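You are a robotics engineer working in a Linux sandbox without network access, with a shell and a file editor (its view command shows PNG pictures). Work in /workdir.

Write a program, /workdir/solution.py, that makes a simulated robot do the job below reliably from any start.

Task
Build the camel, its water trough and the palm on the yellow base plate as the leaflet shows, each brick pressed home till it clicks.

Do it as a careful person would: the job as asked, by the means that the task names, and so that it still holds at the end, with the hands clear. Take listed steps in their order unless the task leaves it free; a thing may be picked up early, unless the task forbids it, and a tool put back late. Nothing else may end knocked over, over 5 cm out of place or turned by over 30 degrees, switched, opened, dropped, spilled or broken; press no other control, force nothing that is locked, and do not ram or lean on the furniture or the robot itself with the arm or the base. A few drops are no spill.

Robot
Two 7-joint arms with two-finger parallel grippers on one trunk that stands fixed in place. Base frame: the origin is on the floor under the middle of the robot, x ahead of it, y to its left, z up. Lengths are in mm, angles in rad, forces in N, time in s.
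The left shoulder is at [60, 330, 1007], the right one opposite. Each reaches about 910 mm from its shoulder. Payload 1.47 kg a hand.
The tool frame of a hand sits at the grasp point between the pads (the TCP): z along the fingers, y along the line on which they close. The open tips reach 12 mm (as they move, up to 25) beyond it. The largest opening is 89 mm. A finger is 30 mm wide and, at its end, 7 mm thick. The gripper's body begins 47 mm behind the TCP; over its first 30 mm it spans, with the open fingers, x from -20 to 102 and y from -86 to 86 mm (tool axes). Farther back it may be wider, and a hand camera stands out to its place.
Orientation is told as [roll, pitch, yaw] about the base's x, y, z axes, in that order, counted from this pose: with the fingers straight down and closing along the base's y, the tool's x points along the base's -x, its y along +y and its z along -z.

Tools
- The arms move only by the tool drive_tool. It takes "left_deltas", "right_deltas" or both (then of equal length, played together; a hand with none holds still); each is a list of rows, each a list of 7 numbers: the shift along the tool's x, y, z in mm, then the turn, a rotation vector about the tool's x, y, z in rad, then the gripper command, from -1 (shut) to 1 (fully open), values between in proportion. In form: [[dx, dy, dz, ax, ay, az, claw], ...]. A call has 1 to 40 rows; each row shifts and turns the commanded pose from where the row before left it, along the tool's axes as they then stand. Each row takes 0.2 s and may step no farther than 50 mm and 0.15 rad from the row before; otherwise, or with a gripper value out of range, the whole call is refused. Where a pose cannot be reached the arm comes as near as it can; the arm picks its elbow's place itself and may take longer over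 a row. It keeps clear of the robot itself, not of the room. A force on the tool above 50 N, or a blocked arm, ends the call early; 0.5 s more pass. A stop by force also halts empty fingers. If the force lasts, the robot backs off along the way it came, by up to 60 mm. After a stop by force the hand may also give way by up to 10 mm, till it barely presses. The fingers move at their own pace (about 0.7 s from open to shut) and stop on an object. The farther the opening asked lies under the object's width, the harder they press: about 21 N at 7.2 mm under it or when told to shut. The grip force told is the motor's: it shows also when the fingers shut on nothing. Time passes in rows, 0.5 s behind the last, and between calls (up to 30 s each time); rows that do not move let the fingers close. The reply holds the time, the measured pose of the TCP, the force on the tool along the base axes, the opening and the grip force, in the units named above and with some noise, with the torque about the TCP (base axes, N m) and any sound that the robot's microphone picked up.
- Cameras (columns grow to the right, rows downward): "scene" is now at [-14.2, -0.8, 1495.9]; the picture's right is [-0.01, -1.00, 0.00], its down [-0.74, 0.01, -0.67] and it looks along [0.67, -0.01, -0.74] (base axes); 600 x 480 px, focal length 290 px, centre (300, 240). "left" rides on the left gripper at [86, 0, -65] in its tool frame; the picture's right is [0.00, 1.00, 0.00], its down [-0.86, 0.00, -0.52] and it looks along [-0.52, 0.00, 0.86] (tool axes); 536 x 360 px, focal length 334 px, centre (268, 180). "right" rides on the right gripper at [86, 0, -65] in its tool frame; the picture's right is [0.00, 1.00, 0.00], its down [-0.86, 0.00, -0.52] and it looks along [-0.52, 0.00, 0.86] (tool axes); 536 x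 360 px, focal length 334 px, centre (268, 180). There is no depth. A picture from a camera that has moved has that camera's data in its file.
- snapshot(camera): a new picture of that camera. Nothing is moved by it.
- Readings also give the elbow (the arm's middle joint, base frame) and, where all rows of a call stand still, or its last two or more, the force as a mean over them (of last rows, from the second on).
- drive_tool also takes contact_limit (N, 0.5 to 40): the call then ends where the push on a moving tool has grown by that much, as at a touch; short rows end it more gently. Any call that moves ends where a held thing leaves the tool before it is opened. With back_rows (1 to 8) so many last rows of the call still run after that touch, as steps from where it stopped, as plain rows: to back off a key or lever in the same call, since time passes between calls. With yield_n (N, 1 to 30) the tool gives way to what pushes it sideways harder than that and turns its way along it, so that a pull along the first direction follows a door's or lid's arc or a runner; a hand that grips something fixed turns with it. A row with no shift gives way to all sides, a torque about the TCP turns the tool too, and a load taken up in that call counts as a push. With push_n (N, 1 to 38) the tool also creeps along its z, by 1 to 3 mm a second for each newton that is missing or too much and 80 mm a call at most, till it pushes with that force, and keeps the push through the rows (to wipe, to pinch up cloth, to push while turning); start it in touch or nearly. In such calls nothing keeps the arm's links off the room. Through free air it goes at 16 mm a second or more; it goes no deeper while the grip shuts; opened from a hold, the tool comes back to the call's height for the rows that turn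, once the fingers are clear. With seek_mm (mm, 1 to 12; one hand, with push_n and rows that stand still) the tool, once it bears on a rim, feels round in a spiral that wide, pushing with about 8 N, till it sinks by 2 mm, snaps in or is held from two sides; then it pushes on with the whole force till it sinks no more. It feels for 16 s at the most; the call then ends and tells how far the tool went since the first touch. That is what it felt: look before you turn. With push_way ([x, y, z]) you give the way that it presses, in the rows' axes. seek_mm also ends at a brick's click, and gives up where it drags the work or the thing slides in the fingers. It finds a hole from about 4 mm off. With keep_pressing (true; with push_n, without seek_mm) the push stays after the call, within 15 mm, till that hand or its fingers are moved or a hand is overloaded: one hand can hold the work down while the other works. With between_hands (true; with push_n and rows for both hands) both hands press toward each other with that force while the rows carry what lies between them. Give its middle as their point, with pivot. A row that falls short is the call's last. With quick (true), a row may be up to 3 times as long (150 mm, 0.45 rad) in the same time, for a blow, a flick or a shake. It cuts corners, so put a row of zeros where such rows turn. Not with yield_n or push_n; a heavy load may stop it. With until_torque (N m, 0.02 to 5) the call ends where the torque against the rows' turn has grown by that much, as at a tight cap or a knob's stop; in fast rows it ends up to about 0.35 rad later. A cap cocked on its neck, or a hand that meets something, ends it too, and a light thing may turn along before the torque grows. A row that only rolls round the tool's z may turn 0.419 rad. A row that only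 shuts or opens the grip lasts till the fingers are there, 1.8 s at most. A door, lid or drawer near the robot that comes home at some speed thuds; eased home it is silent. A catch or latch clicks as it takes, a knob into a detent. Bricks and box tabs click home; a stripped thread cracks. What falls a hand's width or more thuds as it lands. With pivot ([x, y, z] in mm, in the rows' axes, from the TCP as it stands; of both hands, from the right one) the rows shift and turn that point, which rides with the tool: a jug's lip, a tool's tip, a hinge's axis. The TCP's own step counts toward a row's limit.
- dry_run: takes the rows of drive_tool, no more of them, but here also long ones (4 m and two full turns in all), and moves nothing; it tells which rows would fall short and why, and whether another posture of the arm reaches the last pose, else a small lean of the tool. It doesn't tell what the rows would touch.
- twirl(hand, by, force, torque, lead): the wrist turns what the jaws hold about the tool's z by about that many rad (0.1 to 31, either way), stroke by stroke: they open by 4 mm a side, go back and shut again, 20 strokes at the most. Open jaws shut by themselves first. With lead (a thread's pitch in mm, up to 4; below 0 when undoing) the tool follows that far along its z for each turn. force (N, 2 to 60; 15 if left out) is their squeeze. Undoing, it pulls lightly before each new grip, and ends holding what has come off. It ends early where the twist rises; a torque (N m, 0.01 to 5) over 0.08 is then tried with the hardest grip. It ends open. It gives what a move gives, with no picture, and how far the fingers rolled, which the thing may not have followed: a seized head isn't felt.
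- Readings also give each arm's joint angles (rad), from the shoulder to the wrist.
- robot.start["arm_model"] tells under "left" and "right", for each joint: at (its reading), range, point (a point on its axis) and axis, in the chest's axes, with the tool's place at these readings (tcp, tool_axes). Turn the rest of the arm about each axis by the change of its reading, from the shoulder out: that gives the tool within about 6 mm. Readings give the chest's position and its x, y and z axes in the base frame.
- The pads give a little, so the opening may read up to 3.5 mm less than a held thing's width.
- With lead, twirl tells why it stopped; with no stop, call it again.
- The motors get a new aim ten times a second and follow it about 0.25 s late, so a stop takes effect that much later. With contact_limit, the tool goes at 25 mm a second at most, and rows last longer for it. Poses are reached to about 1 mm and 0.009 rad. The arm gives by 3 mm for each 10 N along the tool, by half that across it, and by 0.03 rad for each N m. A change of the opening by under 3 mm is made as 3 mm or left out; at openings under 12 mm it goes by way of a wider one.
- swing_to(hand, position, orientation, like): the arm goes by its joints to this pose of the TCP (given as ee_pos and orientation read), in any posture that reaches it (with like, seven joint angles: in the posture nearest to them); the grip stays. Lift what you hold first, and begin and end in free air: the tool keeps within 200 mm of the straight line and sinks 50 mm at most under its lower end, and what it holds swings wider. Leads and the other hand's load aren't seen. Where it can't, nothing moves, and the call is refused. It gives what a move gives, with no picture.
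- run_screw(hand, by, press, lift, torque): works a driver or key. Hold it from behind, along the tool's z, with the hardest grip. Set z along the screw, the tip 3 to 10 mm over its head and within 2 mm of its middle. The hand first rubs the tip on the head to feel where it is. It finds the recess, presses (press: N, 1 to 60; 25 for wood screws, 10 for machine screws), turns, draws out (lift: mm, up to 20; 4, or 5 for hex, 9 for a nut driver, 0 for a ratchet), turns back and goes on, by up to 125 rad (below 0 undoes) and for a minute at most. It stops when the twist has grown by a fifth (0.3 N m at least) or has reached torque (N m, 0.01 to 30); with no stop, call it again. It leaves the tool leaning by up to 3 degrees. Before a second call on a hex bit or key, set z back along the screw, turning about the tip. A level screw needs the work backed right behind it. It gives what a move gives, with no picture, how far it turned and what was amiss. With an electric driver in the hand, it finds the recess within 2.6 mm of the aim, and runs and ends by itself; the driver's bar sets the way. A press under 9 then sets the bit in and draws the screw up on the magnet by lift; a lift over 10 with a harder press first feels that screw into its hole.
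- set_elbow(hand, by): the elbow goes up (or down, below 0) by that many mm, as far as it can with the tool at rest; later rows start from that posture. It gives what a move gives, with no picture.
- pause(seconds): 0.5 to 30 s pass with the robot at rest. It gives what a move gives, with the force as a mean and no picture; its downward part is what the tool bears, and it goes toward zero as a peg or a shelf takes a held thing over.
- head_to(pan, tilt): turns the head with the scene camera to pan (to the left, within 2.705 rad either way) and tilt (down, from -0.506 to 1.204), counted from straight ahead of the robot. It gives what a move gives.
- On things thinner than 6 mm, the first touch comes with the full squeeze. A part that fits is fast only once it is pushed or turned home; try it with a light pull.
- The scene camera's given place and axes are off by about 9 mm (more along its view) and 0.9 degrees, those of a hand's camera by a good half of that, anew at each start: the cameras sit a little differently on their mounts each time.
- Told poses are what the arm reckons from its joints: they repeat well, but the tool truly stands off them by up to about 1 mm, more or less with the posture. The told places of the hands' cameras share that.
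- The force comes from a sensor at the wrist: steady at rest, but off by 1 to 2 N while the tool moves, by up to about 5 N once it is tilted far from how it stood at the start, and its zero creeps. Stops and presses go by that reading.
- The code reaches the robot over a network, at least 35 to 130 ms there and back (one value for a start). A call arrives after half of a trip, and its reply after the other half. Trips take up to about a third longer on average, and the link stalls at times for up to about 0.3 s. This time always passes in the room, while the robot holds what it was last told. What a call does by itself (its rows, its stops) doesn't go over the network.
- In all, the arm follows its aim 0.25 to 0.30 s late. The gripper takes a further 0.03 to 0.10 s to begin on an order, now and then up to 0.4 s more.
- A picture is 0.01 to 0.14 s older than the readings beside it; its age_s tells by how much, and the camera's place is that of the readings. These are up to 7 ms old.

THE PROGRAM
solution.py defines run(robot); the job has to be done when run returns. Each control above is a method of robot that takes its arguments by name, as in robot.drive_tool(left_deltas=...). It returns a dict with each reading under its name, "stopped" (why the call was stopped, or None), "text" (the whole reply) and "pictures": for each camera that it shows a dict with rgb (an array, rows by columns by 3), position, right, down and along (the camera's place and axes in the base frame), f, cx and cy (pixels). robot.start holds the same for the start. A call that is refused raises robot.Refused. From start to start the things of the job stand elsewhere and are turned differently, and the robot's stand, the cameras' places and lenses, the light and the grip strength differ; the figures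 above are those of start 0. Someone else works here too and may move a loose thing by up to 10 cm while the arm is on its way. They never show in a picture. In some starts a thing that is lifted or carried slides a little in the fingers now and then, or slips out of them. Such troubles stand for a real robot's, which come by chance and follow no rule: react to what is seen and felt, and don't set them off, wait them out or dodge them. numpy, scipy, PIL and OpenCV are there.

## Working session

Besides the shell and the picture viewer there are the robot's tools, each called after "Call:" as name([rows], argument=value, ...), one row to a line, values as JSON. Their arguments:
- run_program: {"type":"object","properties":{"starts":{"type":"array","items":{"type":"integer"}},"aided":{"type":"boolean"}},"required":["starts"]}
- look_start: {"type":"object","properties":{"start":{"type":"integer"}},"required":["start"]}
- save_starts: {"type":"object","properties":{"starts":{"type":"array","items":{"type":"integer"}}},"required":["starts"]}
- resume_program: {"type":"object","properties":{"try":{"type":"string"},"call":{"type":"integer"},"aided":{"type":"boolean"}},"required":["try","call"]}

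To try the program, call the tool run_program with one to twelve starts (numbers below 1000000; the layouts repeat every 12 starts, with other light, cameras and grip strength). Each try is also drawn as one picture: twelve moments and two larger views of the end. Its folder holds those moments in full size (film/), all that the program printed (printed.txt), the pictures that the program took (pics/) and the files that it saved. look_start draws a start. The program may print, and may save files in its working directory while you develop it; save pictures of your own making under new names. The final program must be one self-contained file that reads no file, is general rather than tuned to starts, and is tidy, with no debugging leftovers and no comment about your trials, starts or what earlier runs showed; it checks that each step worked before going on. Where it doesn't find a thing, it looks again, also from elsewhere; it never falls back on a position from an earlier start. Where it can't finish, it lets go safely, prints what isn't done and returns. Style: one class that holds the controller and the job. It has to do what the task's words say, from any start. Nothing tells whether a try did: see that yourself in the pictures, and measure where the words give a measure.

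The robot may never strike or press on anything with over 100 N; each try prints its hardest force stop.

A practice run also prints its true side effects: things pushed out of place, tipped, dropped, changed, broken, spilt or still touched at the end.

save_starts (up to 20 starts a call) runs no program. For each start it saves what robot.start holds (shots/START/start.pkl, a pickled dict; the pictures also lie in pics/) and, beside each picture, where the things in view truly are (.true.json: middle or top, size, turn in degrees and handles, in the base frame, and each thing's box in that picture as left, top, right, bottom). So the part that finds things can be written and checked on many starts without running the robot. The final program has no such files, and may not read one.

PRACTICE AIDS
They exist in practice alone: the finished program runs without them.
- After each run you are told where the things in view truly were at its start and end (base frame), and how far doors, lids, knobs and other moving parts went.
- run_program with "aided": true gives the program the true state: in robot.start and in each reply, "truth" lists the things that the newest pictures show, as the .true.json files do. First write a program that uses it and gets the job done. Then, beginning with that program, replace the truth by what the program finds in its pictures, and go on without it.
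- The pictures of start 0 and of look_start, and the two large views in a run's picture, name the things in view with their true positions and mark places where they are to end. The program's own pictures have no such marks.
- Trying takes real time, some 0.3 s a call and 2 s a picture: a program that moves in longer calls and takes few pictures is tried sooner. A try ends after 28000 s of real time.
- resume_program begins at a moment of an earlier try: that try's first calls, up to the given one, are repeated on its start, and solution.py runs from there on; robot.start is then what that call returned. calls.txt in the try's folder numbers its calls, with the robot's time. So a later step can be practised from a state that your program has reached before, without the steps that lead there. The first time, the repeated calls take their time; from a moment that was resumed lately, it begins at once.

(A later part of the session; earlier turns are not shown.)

```bash
cd /workdir && cat a_vis.py
```

```text
"""Builds the brick camel, its water trough and the palm on the yellow base plate.

Everything is found by fitting edge models of the parts to camera pictures. Lengths are in mm,
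poses are 4x4 matrices in the base frame unless said otherwise.
"""
from collections import Counter
from contextlib import suppress
from functools import cache
from itertools import product
from types import SimpleNamespace

import cv2
import numpy as np
from numpy.linalg import inv, norm
from scipy.optimize import least_squares
from scipy.spatial import ConvexHull
from scipy.spatial.transform import Rotation

PITCH, HEIGHT, PLATE_HEIGHT, LIP = 16.0, 19.2, 6.4, 4.8
STUD_HEIGHT, STUD_RADIUS, HOLE_RADIUS, PLAY = 4.2, 4.7, 2.9, 0.2
EDGE, HOLE, RIM, FOOT = range(4)
SAME, UP = np.eye(4), np.array([0.0, 0.0, 1.0])


# ---------------------------------------------------------------- geometry

def frame(position=(0, 0, 0), turn=(0, 0, 0)):
    """A pose from a position and a rotation vector."""
    pose = np.eye(4)
    pose[:3, :3] = Rotation.from_rotvec(np.array(turn, float)).as_matrix()
    pose[:3, 3] = position
    return pose


def flat(x, y, z, yaw=0.0):
    c, s = np.cos(yaw), np.sin(yaw)
    return np.array([[c, -s, 0, x], [s, c, 0, y], [0, 0, 1, z], [0, 0, 0, 1.0]])


def raised(pose, height):
    return flat(0, 0, height) @ pose


def apply(pose, points):
    return np.asarray(points) @ pose[:3, :3].T + pose[:3, 3]


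def turn_of(pose):
    return Rotation.from_matrix(pose[:3, :3]).as_rotvec()


def yaw_of(pose):
    return np.arctan2(pose[1, 0], pose[0, 0])


def wrapped(angle):
    return (angle + np.pi) % (2 * np.pi) - np.pi


def apart(one, other):
    """The level distance between two poses."""
    return norm(one[:2, 3] - other[:2, 3])


def prism(outline, half_width, studs=(), marks=()):
    """The model of an x-z outline drawn out along y, with its studs and marks (start, end, face)."""
    outline, studs = np.array(outline, float), np.reshape(studs, (-1, 3))
    sides = np.roll(outline, -1, 0) - outline
    normals = np.c_[sides[:, 1], np.zeros(len(sides)), -sides[:, 0]] / norm(sides, axis=1, keepdims=True)
    rings = [np.insert(outline, 1, y, axis=1) for y in (-half_width, half_width)]
    flanks = np.array([[0, -1.0, 0], [0, 1.0, 0]])
    lines = [(np.array(start), np.array(end), normals[face], normals[face]) for start, end, face in marks]
    for i in range(len(outline)):
        lines.append((rings[0][i], rings[1][i], normals[i - 1], normals[i]))
        lines += [(ring[i], ring[(i + 1) % len(ring)], normals[i], flank) for ring, flank in zip(rings, flanks)]
    rows = []
    for start, end, one, other in lines:
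        length = norm(end - start)
        along = (end - start) / length
        rows += [np.r_[start + along * s, along, one, other, EDGE]
                 for s in np.linspace(1.2, length - 1.2, max(2, int(length / 2)))]
    for stud, angle in product(studs, np.arange(12) * np.pi / 6):
        out = np.array([np.cos(angle), np.sin(angle), 0])
        along = np.cross(UP, out)
        rows += [np.r_[stud + out * HOLE_RADIUS + UP * STUD_HEIGHT, along, UP, UP, HOLE],
                 np.r_[stud + out * STUD_RADIUS + UP * (STUD_HEIGHT - 0.3), along, UP, UP, RIM],
                 np.r_[stud + out * STUD_RADIUS, along, out, out, FOOT]]
    rows = np.array(rows)
    planes = np.vstack([np.c_[normals, (normals * rings[0]).sum(1)], np.c_[flanks, [half_width] * 2]])
    outer = np.vstack(rings + [rows[rows[:, 12] == RIM, :3] + 0.3 * UP])
    outer = outer[ConvexHull(outer).vertices]
    bounds = np.c_[planes[:, :3], (outer @ planes[:, :3].T).max(0)]
    return SimpleNamespace(corners=np.vstack(rings), outer=outer, planes=planes, bounds=bounds, studs=studs,
                           half=np.array([outline[:, 0].max(), half_width]), points=rows[:, :3],
                           tangents=rows[:, 3:6], one=rows[:, 6:9], other=rows[:, 9:12], kinds=rows[:, 12])


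def brick_model(along, across, height=HEIGHT, sloped=False):
    """A brick with its origin in the middle of its underside; a slope falls towards +x."""
    a = along * PITCH / 2 - PLAY
    outline = [(-a, 0), (a, 0), (a, height), (-a, height)]
    if sloped:
        outline[2:3] = [(a, LIP), (PITCH - a - PLAY, height)]
    studs = [((i + 0.5 - along / 2) * PITCH, (j + 0.5 - across / 2) * PITCH, height)
             for i in range(1 if sloped else along) for j in range(across)]
    return prism(outline, across * PITCH / 2 - PLAY, studs)


def leaflet_model():
    """The leaflet's tent with the panel lines on its front; the origin is mid-front on the table."""
    up = np.array([np.sin(np.pi / 6), 0, np.cos(np.pi / 6)])
    lines = [(202, s, -202, s) for s in (11, 98, 184, 271)] + [(y, 11, y, 271) for y in (202, 101, -202)]
    lines += [(0, 98, 0, 271), (-101, 98, -101, 271), (-50, 11, -50, 98)]
    marks = [(up * s + (0, y, 0), up * t + (0, v, 0), 2) for y, s, v, t in lines]
    return prism([(0, 0), (606 * up[0], 0), 303 * up[::2]], 210, marks=marks)


MODELS = {"plate": brick_model(14, 4, PLATE_HEIGHT), "2x2": brick_model(2, 2), "2x4": brick_model(4, 2),
          "2x8": brick_model(8, 2), "2x2 sloped": brick_model(2, 2, sloped=True),
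          "2x3 sloped": brick_model(3, 2, sloped=True), "leaflet": leaflet_model()}


def behind_hull(points, eye, planes):
    """Which points a convex body (rows: outward normal, distance) hides from the eye."""
    start = points @ planes[:, :3].T - planes[:, 3] + 0.05
    rate = (eye - points) @ planes[:, :3].T
    with np.errstate(divide="ignore", invalid="ignore"):
        crossing = -start / rate
    enter = np.where(rate < 0, crossing, 0).max(1)
    leave = np.where(rate >= 0, crossing, 1).min(1)
    return leave > np.maximum(enter, 0)


def behind_part(points, eye, shape, margin):
    """Which points (in the part's frame) its body or studs hide from the eye."""
    model = MODELS[shape]
    hidden = behind_hull(points, eye, model.planes + [0, 0, 0, margin])
    if not len(model.studs):
        return hidden
    ray = eye - points
    levels = model.studs[0, 2] + np.array([0, STUD_HEIGHT - 0.5])
    with np.errstate(divide="ignore", invalid="ignore"):
        span = np.sort(np.clip((levels - points[:, 2:]) / ray[:, 2:], 0, 1))
    offset = model.studs[None, :, :2] - points[:, None, :2]
    nearest = (offset * ray[:, None, :2]).sum(2) / ((ray[:, :2] ** 2).sum(1, keepdims=True) + 1e-9)
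    nearest = np.clip(nearest, span[:, :1], span[:, 1:])
    gap = norm(offset - nearest[..., None] * ray[:, None, :2], axis=2).min(1)
    return hidden | ((gap < STUD_RADIUS - 0.1 + margin) & (span[:, 1] > span[:, 0]))


# ---------------------------------------------------------------- pictures

def make_view(picture, mount=SAME):
    """A picture with its camera pose, its field of edge directions and a mask of usable pixels."""
    axes = np.stack([picture["right"], picture["down"], picture["along"]], 1)
    camera = frame(picture["position"], Rotation.from_matrix(axes).as_rotvec()) @ mount
    rgb = picture["rgb"].astype(np.float32)
    smooth = cv2.GaussianBlur(np.sqrt(rgb + 8) * 16, (0, 0), 0.7)
    gx, gy = (cv2.Sobel(smooth, -1, i, 1 - i, scale=1 / 8) for i in (1, 0))
    xx, yy, xy = (cv2.GaussianBlur(t.mean(2), (0, 0), 0.6) for t in (gx * gx, gy * gy, gx * gy))
    unclipped = (xx + yy)[rgb.min(2) <= max(249, np.percentile(rgb.min(2), 10))]
    floor = np.clip(3 * np.sqrt(np.percentile(unclipped, 40)), 1.5, 4.5)
    free = np.zeros(rgb.shape[:2], np.uint8)
    free[3:-3, 3:-3] = 1
    return SimpleNamespace(rgb=rgb, light=cv2.GaussianBlur((rgb / 255) ** 2, (0, 0), 0.7), floor=floor,
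                           field=np.dstack([xx - yy, 2 * xy]) / (xx + yy + floor ** 2)[..., None], free=free,
                           camera=camera, f=picture["f"], centre=np.array([picture["cx"], picture["cy"]]) - 0.5)


def project(view, points, camera=None):
    local = apply(inv(view.camera if camera is None else camera), points)
    return local[..., :2] / np.maximum(local[..., 2:], 1e-3) * view.f + view.centre


def ground(view, pixels, height):
    """Where the rays through the pixels meet a level plane."""
    rays = np.insert((np.asarray(pixels) - view.centre) / view.f, 2, 1, axis=-1) @ view.camera[:3, :3].T
    return view.camera[:3, 3] + rays * (height - view.camera[2, 3]) / np.minimum(rays[..., 2:], -1e-3)


def ground_map(view, height):
    return ground(view, np.indices(view.free.shape)[::-1].transpose(1, 2, 0), height)


def sample(image, pixels):
    pixels = np.asarray(pixels, np.float32)
    if not pixels.size:
        return np.zeros(pixels.shape[:-1] + image.shape[2:])
    grid = pixels.reshape(-1, pixels.shape[-2], 2)
    values = cv2.remap(image, grid, None, cv2.INTER_LINEAR, borderMode=cv2.BORDER_REPLICATE)
    return values.reshape(pixels.shape[:-1] + image.shape[2:])


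def disc(radius):
    size = 2 * int(round(radius)) + 1
    return cv2.getStructuringElement(cv2.MORPH_ELLIPSE, (size, size))


def shadow(view, points):
    """The pixels that the hull of the points covers."""
    local = apply(inv(view.camera), points)
    front, back = local[local[:, 2] > 5], local[local[:, 2] <= 5]
    mask = np.zeros(view.free.shape, np.uint8)
    if len(front):
        cuts = [p + (q - p) * (p[2] - 5) / (p[2] - q[2]) for p, q in product(front, back)]
        pixels = project(view, np.vstack([front, *cuts]), SAME)
        cv2.fillConvexPoly(mask, cv2.convexHull(np.round(pixels).astype(np.int32)), 1)
    return mask > 0


def silhouette(view, shape, place):
    return shadow(view, apply(place, MODELS[shape].outer))


def visible_edges(view, parts, pose, screens=(), kinds=(EDGE, HOLE, RIM, FOOT)):
    """The edge samples of an assembly (a list of shape, place) that the view can show, in its frame."""
    eye = inv(pose) @ view.camera
    found = []
    for shape, place in parts:
        model = MODELS[shape]
        ray = apply(inv(place), eye[:3, 3]) - model.points
        ray /= norm(ray, axis=1, keepdims=True)
        facing = np.maximum((ray * model.one).sum(1), (ray * model.other).sum(1))
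        keep = (facing > np.where(model.kinds == FOOT, 0.2, 0.05)) & np.isin(model.kinds, kinds)
        found.append(np.c_[apply(place, model.points), model.tangents @ place[:3, :3].T, model.kinds][keep])
    found = np.vstack(found)
    found = found[sample(view.free, project(view, found[:, :3], eye)) > 0]
    blockers = [(*part, 0.0) for part in parts] + [(shape, inv(pose) @ place, 1.0) for shape, place in screens]
    for shape, place, margin in blockers:
        back = inv(place)
        found = found[~behind_part(apply(back, found[:, :3]), apply(back, eye[:3, 3]), shape, margin)]
    return SimpleNamespace(points=found[:, :3], tangents=found[:, 3:6], kinds=found[:, 6])


def edge_pixels(view, edges, eye):
    """The pixels of edge samples and their normals (outward for stud rings)."""
    pixels = project(view, edges.points, eye)
    along = project(view, edges.points + 0.1 * edges.tangents, eye) - pixels
    along /= norm(along, axis=1, keepdims=True) + 1e-9
    return pixels, np.c_[-along[:, 1], along[:, 0]]


def doubled(normals):
    """Directions at twice their angle, as the field of edges holds them: opposite ones are then alike."""
    return np.c_[normals[:, 0] ** 2 - normals[:, 1] ** 2, 2 * normals[:, 0] * normals[:, 1]]


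def nearest_edges(view, pixels, normals, kinds, reach):
    """For each sample the offset of the best picture edge along its normal, and its weight."""
    steps = np.arange(-2 * reach - 1.5, 2 * reach + 1.6, 0.5)
    profile = sample(view.light, pixels[:, None] + steps[None, :, None] * normals[:, None])
    change = (profile[:, 2:] - profile[:, :-2]) * 64 / (profile.mean((1, 2), keepdims=True) + 0.004) ** 0.75
    strength = np.where(kinds[:, None] == HOLE, np.maximum(change.mean(2), 0), np.sqrt((change ** 2).mean(2)))
    before, here, after = strength[:, :-2], strength[:, 1:-1], strength[:, 2:]
    steps = steps[2:-2]
    merit = np.sqrt(here) * np.exp(-0.5 * (steps / reach) ** 2) * ((here > before) & (here >= after))
    pick = np.arange(len(pixels)), merit.argmax(1)
    bend = np.minimum(before[pick] - 2 * here[pick] + after[pick], -1e-6)
    offsets = steps[pick[1]] + 0.25 * np.clip((before[pick] - after[pick]) / bend, -1, 1)
    return offsets, here[pick] ** 2 / (here[pick] ** 2 + (2 * view.floor) ** 2) * (merit[pick] > 0)


def refine(view, parts, pose, spread, screens=(), reaches=(3, 3, 2, 2, 1.5, 1.2, 1.2)):
    """The assembly's pose after an edge fit; spread is its freedom along and about its own axes."""
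    edges = visible_edges(view, parts, pose, screens, (EDGE, HOLE))
    if len(edges.points) < 10:
        return pose
    freedoms = np.diag(np.array(spread, float))[np.array(spread) > 0]
    values, unit = np.zeros(len(freedoms)), np.eye(len(freedoms))

    def moved(by):
        return pose @ frame(*np.split(by @ freedoms, 2))

    for reach in reaches:
        pixels, normals = edge_pixels(view, edges, inv(moved(values)) @ view.camera)
        offsets, weights = nearest_edges(view, pixels, normals, edges.kinds, reach)
        nudged = [project(view, apply(moved(values + 1e-3 * way), edges.points)) for way in unit]
        slopes = np.stack([((other - pixels) * normals).sum(1) * 1e3 for other in nudged], 1)
        step = np.zeros(len(values))
        for _ in range(5):
            trust = weights / (1 + ((offsets - slopes @ step) / (0.4 * reach)) ** 2)
            step = np.linalg.solve(slopes.T @ (slopes * trust[:, None]) + unit, slopes.T @ (trust * offsets) - values)
        values = values + step
    return moved(values)


def agreement(view, parts, pose, screens=()):
    """How well the picture agrees with each visible edge sample: 1 is a clear edge of the same direction."""
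    pixels, normals = edge_pixels(view, visible_edges(view, parts, pose, screens), inv(pose) @ view.camera)
    return (sample(view.field, pixels) * doubled(normals)).sum(-1)


def quality(view, parts, pose, screens=()):
    """The mean agreement: about 0.7 where the assembly is, under 0.3 where it isn't."""
    values = agreement(view, parts, pose, screens)
    return values.mean() if len(values) >= 20 else 0.0


def search(view, parts, starts, radius, screens=(), coarse=1.5):
    """The best pose near one of the start poses, shifted in its own x-y plane on a grid of coarse pixels."""
    step = coarse * norm(view.camera[:3, 3] - starts[0][:3, 3]) / view.f
    field = cv2.GaussianBlur(view.field, (0, 0), 0.6 * coarse)
    line = np.arange(-int(radius / step), int(radius / step) + 1) * step
    shifts = np.c_[np.repeat(line, len(line)), np.tile(line, len(line)), np.zeros(len(line) ** 2)]
    best, top = starts[0], -1.0
    for start in starts:
        edges = visible_edges(view, parts, start, screens)
        if len(edges.points) < 20:
            continue
        some = np.random.default_rng(0).permutation(len(edges.points))[:max(160, 40 * int(len(edges.points) ** 0.3))]
        edges = SimpleNamespace(points=edges.points[some], tangents=edges.tangents[some])
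        eye = inv(start) @ view.camera
        lens = np.array([[view.f, 0, view.centre[0]], [0, view.f, view.centre[1]], [0, 0, 1]])
        points, moves = np.float32(lens @ apply(inv(eye), edges.points).T), np.float32(lens @ (shifts @ eye[:3, :3]).T)
        u, v, depth = moves[:, :, None] + points[:, None]
        seen = cv2.remap(field, u / depth, v / depth, cv2.INTER_LINEAR).reshape(len(shifts), -1)
        scores = seen @ np.float32(doubled(edge_pixels(view, edges, eye)[1])).ravel() / len(some)
        if scores.max() > top:
            best, top = start @ frame(shifts[scores.argmax()]), scores.max()
    return best


def turned(pose, degrees):
    return [pose @ flat(0, 0, 0, np.radians(angle)) for angle in degrees]


def symmetries(shape):
    """The turns that leave a part as it is."""
    return turned(SAME, (0,) if "sloped" in shape else (0, 90, 180, 270) if shape == "2x2" else (0, 180))


def locate(view, parts, starts, radius, screens=(), coarse=1.5):
    """Search and refine the pose of an assembly that rests on the table; gives the pose and its quality."""
    pose = search(view, parts, starts, radius, screens, coarse)
    pose = refine(view, parts, pose, (3, 3, 0, 0, 0, 0.08), screens)
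    return pose, quality(view, parts, pose, screens)


def stud_steps(pose):
    return [pose @ flat(x * PITCH, y * PITCH, 0) for x, y in ((0, 0), (1, 0), (-1, 0), (0, 1), (0, -1))]


def count_studs(view, parts, pose, screens=()):
    """Studs repeat, so a fit may be whole studs off: shift it until most edges agree."""
    for _ in range(4):
        poses = stud_steps(pose)
        best = np.argmax([(agreement(view, parts, other, screens) - 0.3).sum() for other in poses])
        pose = poses[best]
        if best == 0:
            break
    return pose


def lying_pose(views, shape, middle, screens):
    """The pose of a brick that lies in any way about there, and its quality; the first view leads the search."""
    ray = middle - views[0].camera[:3, 3]
    fits = []
    for tilt in range(0, 181, 18):
        spins = 4 * max(round(5 * np.sin(np.radians(tilt))), 0.25)
        for spin in np.arange(0, 360 / len(symmetries(shape)), 360 / spins):
            lying = frame(turn=(0, np.radians(tilt), 0)) @ flat(0, 0, -HEIGHT / 2, np.radians(spin))
            parts = [(shape, lying)]
            pose = search(views[0], parts, turned(frame(middle), range(0, 360, 10)),
                          MODELS[shape].half[0] / 4 + 8, screens, 3)
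            pose = max((frame(ray / norm(ray) * depth) @ pose for depth in np.arange(-10, 11, 2.5)),
                       key=lambda other: sum(quality(view, parts, other, screens) for view in views[1:]))
            for view in views * 2:
                pose = refine(view, parts, pose, (1, 1, 1, 0.05, 0.05, 0.05), screens, (3, 2, 1.5))
            values = np.concatenate([agreement(view, parts, pose, screens) for view in views])
            if len(values) > 60:
                fits.append(((values - 0.35).sum(), values.mean(), pose @ lying))
    return max(fits, key=lambda fit: fit[0], default=(0, 0, None))[:0:-1]


def balanced(view, mask):
    """The picture's light as a share of that of the bare table, which fills most of the mask."""
    light = view.light[mask]
    return view.light / np.median(light[light.min(1) >= np.median(light.min(1))], 0)


def coloured(light):
    return (light.min(-1) < 0.72 * light.max(-1)) | (light.max(-1) < 0.1)


def hue(light):
    """For warm colours: 0 is red, 0.2 orange or brown, 0.5 yellow. Shade and glare don't change it."""
    return (light[..., 1] - light[..., 2]) / np.maximum(light[..., 0] - light[..., 2], 1e-3)


def yellow(light):
    return (light[..., 2] < 0.4 * light[..., 1]) & (light[..., 0] > light[..., 1]) & (hue(light) > 0.38)


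def purity_of(light):
    """How far each pixel is from grey; glare lowers it."""
    return np.ptp(light, axis=-1) / (light.max(-1) + 0.02)


def colours_of(light):
    """The name of each pixel's colour."""
    purity, shade, strongest = purity_of(light), hue(light), light.argmax(-1)
    tests = {"white": purity < np.where((shade > 0.42) & (shade < 1), 0.38, 0.22),
             "green": strongest == 1, "blue": strongest == 2, "yellow": shade > 0.42,
             "red": (shade < 0.08) & (purity > 0.5), "orange": purity + 1.5 * np.ptp(light, axis=-1) > 1.16}
    return np.select(list(tests.values()), list(tests), "brown")


def patches(view, mask, height, least):
    """The mask's connected patches of over so many square mm on a level plane, largest first.

    Each has its pixels, its area and a pose in its middle with x along its length.
    """
    count, labels = cv2.connectedComponents(mask.astype(np.uint8))
    found = []
    for label in range(1, count):
        pixels = np.argwhere(labels == label)[:, ::-1]
        if len(pixels) > 20:
            spots = ground(view, pixels, height)
            areas = norm(np.cross(ground(view, pixels + (1, 0), height) - spots,
                                  ground(view, pixels + (0, 1), height) - spots), axis=1)
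            middle, size, angle = cv2.minAreaRect(spots[:, :2].astype(np.float32))
            pose = flat(*middle, height, np.radians(angle + 90 * (size[1] > size[0])))
            found.append(SimpleNamespace(mask=labels == label, area=areas.sum(), pose=pose, length=max(size)))
    return sorted((patch for patch in found if patch.area > least), key=lambda patch: -patch.area)


def grown(mask, radius):
    return cv2.dilate(mask.astype(np.uint8), disc(radius)) > 0


def shrunk(mask, radius):
    return ~grown(~mask, radius)


def inwardness(mask):
    """How many pixels deep each pixel lies in the mask."""
    return cv2.distanceTransform(mask.astype(np.uint8), cv2.DIST_L2, 5)
```

```bash
cd /workdir && sed -n 1,380p b_core.py
```

```text
def table_front(view, near):
    """The pose of the middle of the table's front edge (x away from the robot) and half its length."""
    x, y = np.meshgrid(np.arange(-450, 150, 4.0) + near[0, 3], np.arange(-900, 900, 4.0) + near[1, 3], indexing="ij")
    top = SimpleNamespace(light=sample(view.light, project(view, np.dstack([x, y, np.full(x.shape, near[2, 3])]))))
    middle = np.hypot(x - near[0, 3], y - near[1, 3]) < 120
    light = balanced(top, middle)
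    bare = grown(shrunk((light.min(2) > 0.6 * light.max(2)) & (light.max(2) > 0.3), 2), 2)
    labels = cv2.connectedComponents(bare.astype(np.uint8))[1]
    table = labels == np.bincount(labels[bare & middle]).argmax()
    x, y = x[table.argmax(0), 0][table.any(0)], y[0, table.any(0)]
    inner = abs(y - near[1, 3]) < 300
    line = least_squares(lambda p: x[inner] - np.polyval(p, y[inner]), (0, np.median(x[inner])), loss="cauchy").x
    left, right = np.percentile(y[abs(x - np.polyval(line, y)) < 25], (100, 0))
    middle = (left + right) / 2
    return flat(np.polyval(line, middle), middle, near[2, 3], -np.arctan(line[0])), (left - right) / 2


# ---------------------------------------------------------------- the hand and the job

HANDS = ("right", "left")
DOWN = frame(turn=(np.pi, 0, 0))  # fingers down, camera towards +x
WIDE, NARROW = 88.7, 9.0  # openings
TABLE_GUESS = 740.0  # only where the search begins: the height is measured by touch
PLATE, LEAFLET = [("plate", SAME)], [("leaflet", SAME)]
SPARE = 8.0  # how much wider than a brick the fingers open
BACK = flat(0, 0, -45)  # from a grip to the pose that looks at it
FACES = [frame(turn=(x * np.pi / 2, y * np.pi / 2, 0)) for x, y in ((0, 0), (2, 0), (1, 0), (-1, 0), (0, 1), (0, -1))]

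# The leaflet's steps: colour, shape, middle along the plate (+ is the palm's end), level,
# quarter turns, and the place along the plate over which the brick is held and pressed.
STEPS = [SimpleNamespace(colour=colour, shape=shape, held_at=held_at,
                         place=flat(along, 0, PLATE_HEIGHT + level * HEIGHT, quarters * np.pi / 2))
         for colour, shape, along, level, quarters, held_at in (
             ("brown", "2x2", -80, 0, 0, -80), ("brown", "2x2", -16, 0, 0, -16), ("blue", "2x2", 48, 0, 0, 48),
             ("orange", "2x2", -80, 1, 0, -80), ("orange", "2x2", -16, 1, 0, -16),
             ("orange", "2x8", -32, 2, 0, -48),
             ("orange", "2x2 sloped", -80, 3, 2, -78), ("red", "2x2", -48, 3, 0, -47),
             ("orange", "2x2 sloped", -16, 3, 0, -15),
             ("white", "2x2", -48, 4, 0, -48), ("orange", "2x2", 16, 3, 0, 17),
             ("orange", "2x2", 16, 4, 0, 16), ("orange", "2x3 sloped", 24, 5, 0, 16),
             ("brown", "2x2", 96, 0, 0, 96), ("brown", "2x2", 96, 1, 0, 96),
             ("brown", "2x2", 96, 2, 0, 96), ("brown", "2x2", 96, 3, 0, 96),
             ("green", "2x4", 96, 4, 1, 96), ("green", "2x4", 96, 5, 0, 96), ("green", "2x2", 96, 6, 0, 96))]
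FINISHED = PLATE + [(step.shape, step.place) for step in STEPS]


def share_seen(view, shape, place):
    """The share of a part that is in the picture and not behind the fingers or what stands fixed."""
    points = apply(place, MODELS[shape].points)
    seen = (sample(view.free, project(view, points)) > 0) & (norm(points - view.camera[:3, 3], axis=1) < 520)
    for other, pose in view.fixed:
        seen &= ~behind_hull(apply(inv(pose), points), apply(inv(pose), view.camera[:3, 3]), MODELS[other].bounds)
    return seen.mean()


def covered(view, parts):
    """The pixels of the parts, with a margin."""
    mask = np.zeros(view.free.shape, bool)
    for part in parts:
        mask |= silhouette(view, *part)
    return grown(mask, 2 * view.scale)


def note_colour(view, brick):
    """Glare pales a brick, so its colour is taken from the picture that shows it purest."""
    light = view.shares[shrunk(silhouette(view, brick.shape, brick.place), 2) & view.seen]
    purity = purity_of(light)
    if len(light) > 30 and purity.mean() > brick.purity:
        brick.colour = str(colours_of(np.median(light[purity >= np.percentile(purity, 60)], 0)))
        brick.purity = purity.mean()


def doubt(brick):
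    """Lets the next good picture decide anew about a brick's colour, shape and place."""
    brick.purity, brick.distance = -1.0, np.inf


def tool(position, heading, lean=(0, 0)):
    """A hand's pose from the way its camera stands out and its lean (a level rotation vector)."""
    return frame(position, (*lean, 0)) @ flat(0, 0, 0, heading) @ DOWN


def tip(opening):
    """How far the fingertips reach beyond the grasp point."""
    return np.interp(opening, (0, 16, 32, 48, 64, 82.8, WIDE), (24.5, 25.1, 24.9, 23.3, 20.2, 14.7, 12.4))


def finger_points(opening, side):
    end = tip(opening)
    return np.array([(x, side * (opening / 2 + y), z)
                     for z, thick in ((end, 7.5), (end - 10, 9.5), (end - 20, 12), (end - 30, 19), (-47, 42))
                     for y in (0, thick) for x in np.linspace(-15, 15, 7)])


def hand_points(opening):
    """Points on the outside of the fingers, gripper, camera and wrist, in the tool's frame."""
    wide = max(opening / 2 + 42, 60)
    body = product((-20, 20), np.linspace(-wide, wide, 9), (-47, -77))
    camera = product(np.linspace(40, 102, 4), (-22, 0, 22), (-47, -90))
    wrist = [(r * np.cos(angle), 58 * np.sin(angle), z) for angle in np.arange(12) * np.pi / 6
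             for r, z in ((40, -80), (42, -115), (45, -150), (55, -190), (58, -230), (58, -270))]
    return np.vstack([finger_points(opening, 1), finger_points(opening, -1), *body, *camera, *wrist])


def width_in(hold, shape):
    """The width between the pads of a part that has this pose in the tool's frame."""
    return np.ptp(apply(hold, MODELS[shape].outer)[:, 1])


def gap(points, shape, place):
    """The least distance from the points to a part; the leaflet gets a margin."""
    bounds = MODELS[shape].bounds
    distance = (apply(inv(place), points) @ bounds[:, :3].T - bounds[:, 3]).max(1).min()
    return distance - (8 if shape == "leaflet" else 0)


def body_points(shape, place):
    model = MODELS[shape]
    return apply(place, np.vstack([model.outer, model.points[model.kinds == EDGE][::3]]))


@cache
def pressing_poses(number):
    """The tool's poses on the plate that can press home the brick of a step."""
    step, poses = STEPS[number], []
    for heading in (0, 180) if "sloped" in step.shape else (0, 180, 90, -90):
        for height in (29, 33):
            pose = flat(step.held_at, 0, step.place[2, 3] + height, np.radians(heading)) @ DOWN
            width = width_in(inv(pose) @ step.place, step.shape)
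            points = apply(pose, hand_points(min(width + SPARE, WIDE)))
            if width < 70 and min(gap(points, *part) for part in FINISHED[:number + 1]) > 2.5:
                poses.append(pose)
                break
    return poses


def on_studs(step, pose, shift=0):
    """From a pressing pose the one in which the fingers, held together, rest on the brick's studs."""
    return flat(step.held_at + shift, 0, step.place[2, 3] + HEIGHT + STUD_HEIGHT + tip(NARROW), yaw_of(pose)) @ DOWN


@cache
def moving_grips(shape, face):
    """Ways to take a brick that lies on one of FACES just to move it.

    Each is the tool's pose on the brick, and the pose that the closing pads make of that.
    """
    grips = []
    for quarter, roll, pitch, high in product(range(4), (0, 8, -8), (0, 10, -10, 20, -20, 30, -30), (0, 8.5)):
        base = FACES[face] @ flat(0, 0, 0, quarter * np.pi / 2)
        points = apply(inv(base), MODELS[shape].outer)
        length, width, height = np.ptp(points, axis=0)
        base = base @ flat(*(points.min(0) + (length / 2, width / 2, 0)))
        by_lip, by_studs = abs(base[0, 1]) > 0.5 and "sloped" in shape, abs(base[2, 1]) > 0.5
        if width > 70 or by_lip and (roll or high) or by_studs and "sloped" in shape:
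            continue
        floor = 1.2 if by_lip and face == 0 else max(height - 19.4 - 1.5 * bool(pitch or roll), 2.5) + high
        for shift in (0, -40, 40) if length > 120 else (0,):
            poses = []
            for lean in (roll, 0):
                pose = frame(turn=(0, -np.radians(pitch), 0)) @ frame(turn=(np.radians(lean), 0, 0)) @ DOWN
                fingers = np.vstack([finger_points(width + abs(lean), side) for side in (1, -1)])
                x, y, _ = apply(pose, (-8 * np.sign(pitch), 0, tip(width) - 6))
                poses.append(base @ flat(shift - x, -y, floor - apply(pose, fingers)[:, 2].min()) @ pose)
            grips.append((abs(pitch) + 5 * (abs(roll) + high) + 25 * (by_lip or by_studs) + abs(shift) / 3, *poses))
    return [grip[1:] for grip in sorted(grips, key=lambda grip: grip[0])]


def setting_down(hold, shape):
    """The pose on level ground in which to let go of a held brick: as upright as the hand allows, leaning to +x."""
    studs = hold[:3, 2]
    way = studs[:2] + (0.2 * (studs[2] > 0.7), 1e-9)
    hand, body = hand_points(width_in(hold, shape) + SPARE), apply(hold, MODELS[shape].outer)
    for lean in np.minimum(np.radians(range(55, -1, -5)), np.arccos(np.clip(-studs[2], -1, 1))):
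        up = np.r_[way / norm(way) * np.sin(lean), -np.cos(lean)]
        if (hand @ up + np.where(hand[:, 2] > 0, 3, -4)).min() > (body @ up).min():
            break
    across = np.cross(up, studs + 1e-3 * hold[:3, 0])
    level = frame(hold[:3, 3] + up * ((body - hold[:3, 3]) @ up).min())
    level[:3, :3] = np.c_[np.cross(across, up) / norm(across), across / norm(across), up]
    return inv(level) @ hold


def tips_upwards(lying, shape):
    """Whether a brick that is let go leaning to +x falls towards upright."""
    points = apply(lying, MODELS[shape].outer)
    return points[points[:, 2] < 0.2, 0].min() > apply(lying, MODELS[shape].corners)[:, 0].mean() + 3


def name(brick):
    return f"{brick.colour} {brick.shape} brick"


class CamelBuilder:
    """Finds the plate and the bricks, brings the plate within reach of both hands and builds on it."""

    def __init__(self, robot):
        self.robot, self.reading = robot, robot.start
        self.aim = {hand: self.pose(hand) for hand in HANDS}  # the commanded poses
        self.opening = dict.fromkeys(HANDS, WIDE)
        self.mount = dict.fromkeys(HANDS, SAME)  # true camera poses in the told ones
        axes = np.array(robot.start["chest axes"])
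        self.shoulder = {hand: robot.start["chest position"] + robot.start["arm_model"][hand]["point"][0] @ axes
                         for hand in HANDS}
        self.active = None  # the hand that is out over the table
        self.held = None  # what it holds: a part, with its pose in the tool's frame as "hold"
        self.table, self.front, self.half_width = TABLE_GUESS, None, None
        self.plate = self.site = self.leaflet = None
        self.built = list(PLATE)  # shapes and their places on the plate
        self.joints = 0  # clicks heard, less pops
        self.loose = []  # bricks not built in: colour, shape, place, and whether they have fallen
        self.hunted = set()  # kinds of brick that a search has failed to find
        self.headings = [90, -90, 0, 45, -45]  # taken in turn, so that a new search sees from elsewhere

    # ------------------------------------------------------------ readings and rows

    def pose(self, hand):
        pose = frame(self.reading[hand + "_ee_pos"],
                     Rotation.from_euler("xyz", self.reading[hand + "_orientation"]).as_rotvec())
        return pose @ frame(turn=(0, np.pi, 0))

    def force(self, hand):
        return np.array(self.reading[hand + "_force"], float)

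    def grips(self, hand, width):
        return abs(self.reading[hand + "_width"] + 1 - width) < 4

    def call(self, control, **arguments):
        """Uses a control of the robot, and counts the joints that click home or pop loose."""
        self.reading = {**self.reading, "heard": "", **getattr(self.robot, control)(**arguments)}
        self.joints += self.reading["heard"].count("click") - self.reading["heard"].count("pop")
        return self.reading

    def check_hold(self):
        if self.held is not None and not self.grips(self.active, width_in(self.held.hold, self.held.shape)):
            raise InterruptedError(f"the {name(self.held)} has slipped out of the {self.active} hand")

    def drive(self, hand, poses, opening=None, **options):
        """Plays one commanded pose a row; gives the reason if the call was stopped."""
        if opening is not None:
            self.opening[hand] = opening
        claw = float(np.clip(2 * self.opening[hand] / WIDE - 1, -1, 1))
        for first in range(0, len(poses), 40):
            chain = [self.aim[hand]] + poses[first:first + 40]
            steps = [inv(here) @ there for here, there in zip(chain, chain[1:])]
            rows = [[*step[:3, 3].tolist(), *turn_of(step).tolist(), claw] for step in steps]
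            stopped = self.call("drive_tool", **{hand + "_deltas": rows}, **options)["stopped"]
            self.aim[hand] = self.pose(hand) if stopped else chain[-1]
            self.check_hold()
            if stopped:
                return stopped
        return None

    def set_opening(self, hand, opening):
        self.drive(hand, [self.aim[hand]] * 2, opening)

    def bearing(self, hand, pose):
        x, y, _ = pose[:3, 3] - self.shoulder[hand]
        return np.arctan2(y, x)

    def split(self, hand, pose, roll=0.0):
        """Position, heading and lean of a pose; of all like headings the one nearest to the wrist's roll."""
        axis = np.cross(-UP, pose[:3, 2])
        lean = axis[:2] * np.arctan2(norm(axis), -pose[2, 2]) / max(norm(axis), 1e-9)
        near = self.bearing(hand, pose) + roll
        return np.r_[pose[:3, 3], near + wrapped(yaw_of(frame(turn=(*-lean, 0)) @ pose) - near), lean]

    def here(self, hand):
        roll = self.reading[hand + "_joint angles"][6]
        return self.split(hand, self.aim[hand], roll if hand == "left" else -roll)

    @staticmethod
    def leg(start, end, step=45.0):
        """Poses on the straight way between two split poses, the end included."""
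        way = end - start
        count = int(max(norm(way[:3]) / step, (abs(way[3]) + norm(way[4:])) / 0.14)) + 1
        return [tool(v[:3], v[3], v[4:]) for v in np.linspace(start, end, count + 1)[1:]]

    def catch_up(self, hand, slack):
        """Where a pose wasn't reached, the robot counts on from where the hand is."""
        miss = inv(self.aim[hand]) @ self.pose(hand)
        if norm(miss[:3, 3]) > slack or norm(turn_of(miss)) > slack / 120:
            self.aim[hand] = self.pose(hand)

    def move(self, hand, goal, opening=None, step=45.0, **options):
        """A straight move that ends unloaded; gives the reason if it was stopped."""
        start = self.here(hand)
        end = self.split(hand, goal, start[3] - self.bearing(hand, goal))
        stopped = self.drive(hand, self.leg(start, end, step), opening, **options)
        self.catch_up(hand, 4)
        return stopped

    def withdraw(self, hand, height, opening=None):
        goal = raised(self.pose(hand), height)
        for _ in range(3):
            if not self.move(hand, goal, opening, step=15):
                break

    # ------------------------------------------------------------ reach and room

    def reaches(self, hand, pose, spare=0):
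        """Whether the arm reaches the pose without its wrist rolling to the stop."""
        wrist = pose[:3, 3] - 247 * pose[:3, 2] - self.shoulder[hand]
        along = wrist @ pose[:3, 2]
        roll = self.split(hand, pose)[3] - self.bearing(hand, pose)
        return np.hypot(along, norm(wrist - along * pose[:3, 2]) - 76) < 644 - spare and abs(roll) < np.pi - 0.45

    def model_parts(self):
        return [(shape, self.plate @ place) for shape, place in self.built]

    def screens(self, but=None):
        return [(brick.shape, brick.place) for brick in self.loose if brick is not but]

    def carried(self):
        return [(self.held.shape, self.pose(self.active) @ self.held.hold)] if self.held else []

    def room(self, points, but=None, model=True):
        """The least distance from the points to the things on the table."""
        parts = self.screens(but) + [("leaflet", self.leaflet)] * (self.leaflet is not None)
        if model and self.plate is not None:
            parts += self.model_parts()
        low = points[points[:, 2] < max(self.table + 60, points[:, 2].min() + 1)]
        return min([gap(low if place[2, 3] < self.table + 8 and shape != "leaflet" else points,
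                        shape, place) for shape, place in parts], default=np.inf)

    def on_table(self, points, margin):
        local = apply(inv(self.front), points)
        return (local[..., 0] > margin) & (local[..., 0] < 430) & (abs(local[..., 1]) < self.half_width - margin)

    def outline(self, hand, opening=None):
        """Points on the hand and on what it holds, in the tool's frame."""
        if self.held is None or hand != self.active:
            return hand_points(self.reading[hand + "_width"] if opening is None else opening)
        hold, shape = self.held.hold, self.held.shape
        return np.vstack([hand_points(width_in(hold, shape)), body_points(shape, hold)])

    def route(self, hand, goal, opening):
        """The lowest way to the goal that keeps clear of everything: up, across and down."""
        start, end = self.here(hand), self.split(hand, goal)
        points = np.vstack([self.outline(hand), self.outline(hand, opening)])
        for back, lift in product((0, 70, 140), range(0, 220, 15)):
            first, last = start.copy(), end.copy()
            first[2], last[2] = np.maximum((start[2], end[2]), min(start[2], end[2]) + lift)
            corners = [start, first, last, end]
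            if back:
                corners[2:2] = [first - (back, 0, 0, 0, 0, 0), last - (back, 0, 0, 0, 0, 0)]
            across = [pose for one, other in zip(corners[1:-2], corners[2:-1]) for pose in self.leg(one, other, 14)]
            swept = np.vstack([apply(pose, points) for pose in across])
            if min(self.room(swept), swept[:, 2].min() - self.table) > 10:
                legs = [self.leg(one, other) for one, other in zip(corners, corners[1:]) if norm(other - one) > 1e-6]
                return [pose for leg in legs for pose in leg + leg[-1:]] or [goal]
        return None

    def approach(self, hand, goal, opening=None):
        """Follows the route to the goal; true once there, None if there is no route."""
        for _ in range(3):
            poses = self.route(hand, goal, opening)
            if poses is None:
                return None
            stopped = self.drive(hand, poses, opening)
            self.catch_up(hand, 4)
            miss = inv(goal) @ self.pose(hand)
            if not stopped and norm(miss[:3, 3]) < 6 and norm(turn_of(miss)) < 0.04:
                return True
        return False

    def travel(self, hand, goal, opening=None):
        """Takes the hand to the goal, with the other one out of the way; true once it is there."""
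        if self.active not in (None, hand):
            self.park(self.active)
        self.active = hand
        there = self.approach(hand, goal, opening)
        if there is False and self.park(hand) is not None:
            self.active = hand
            there = self.approach(hand, goal, opening)
        return bool(there)

    def park(self, hand):
```

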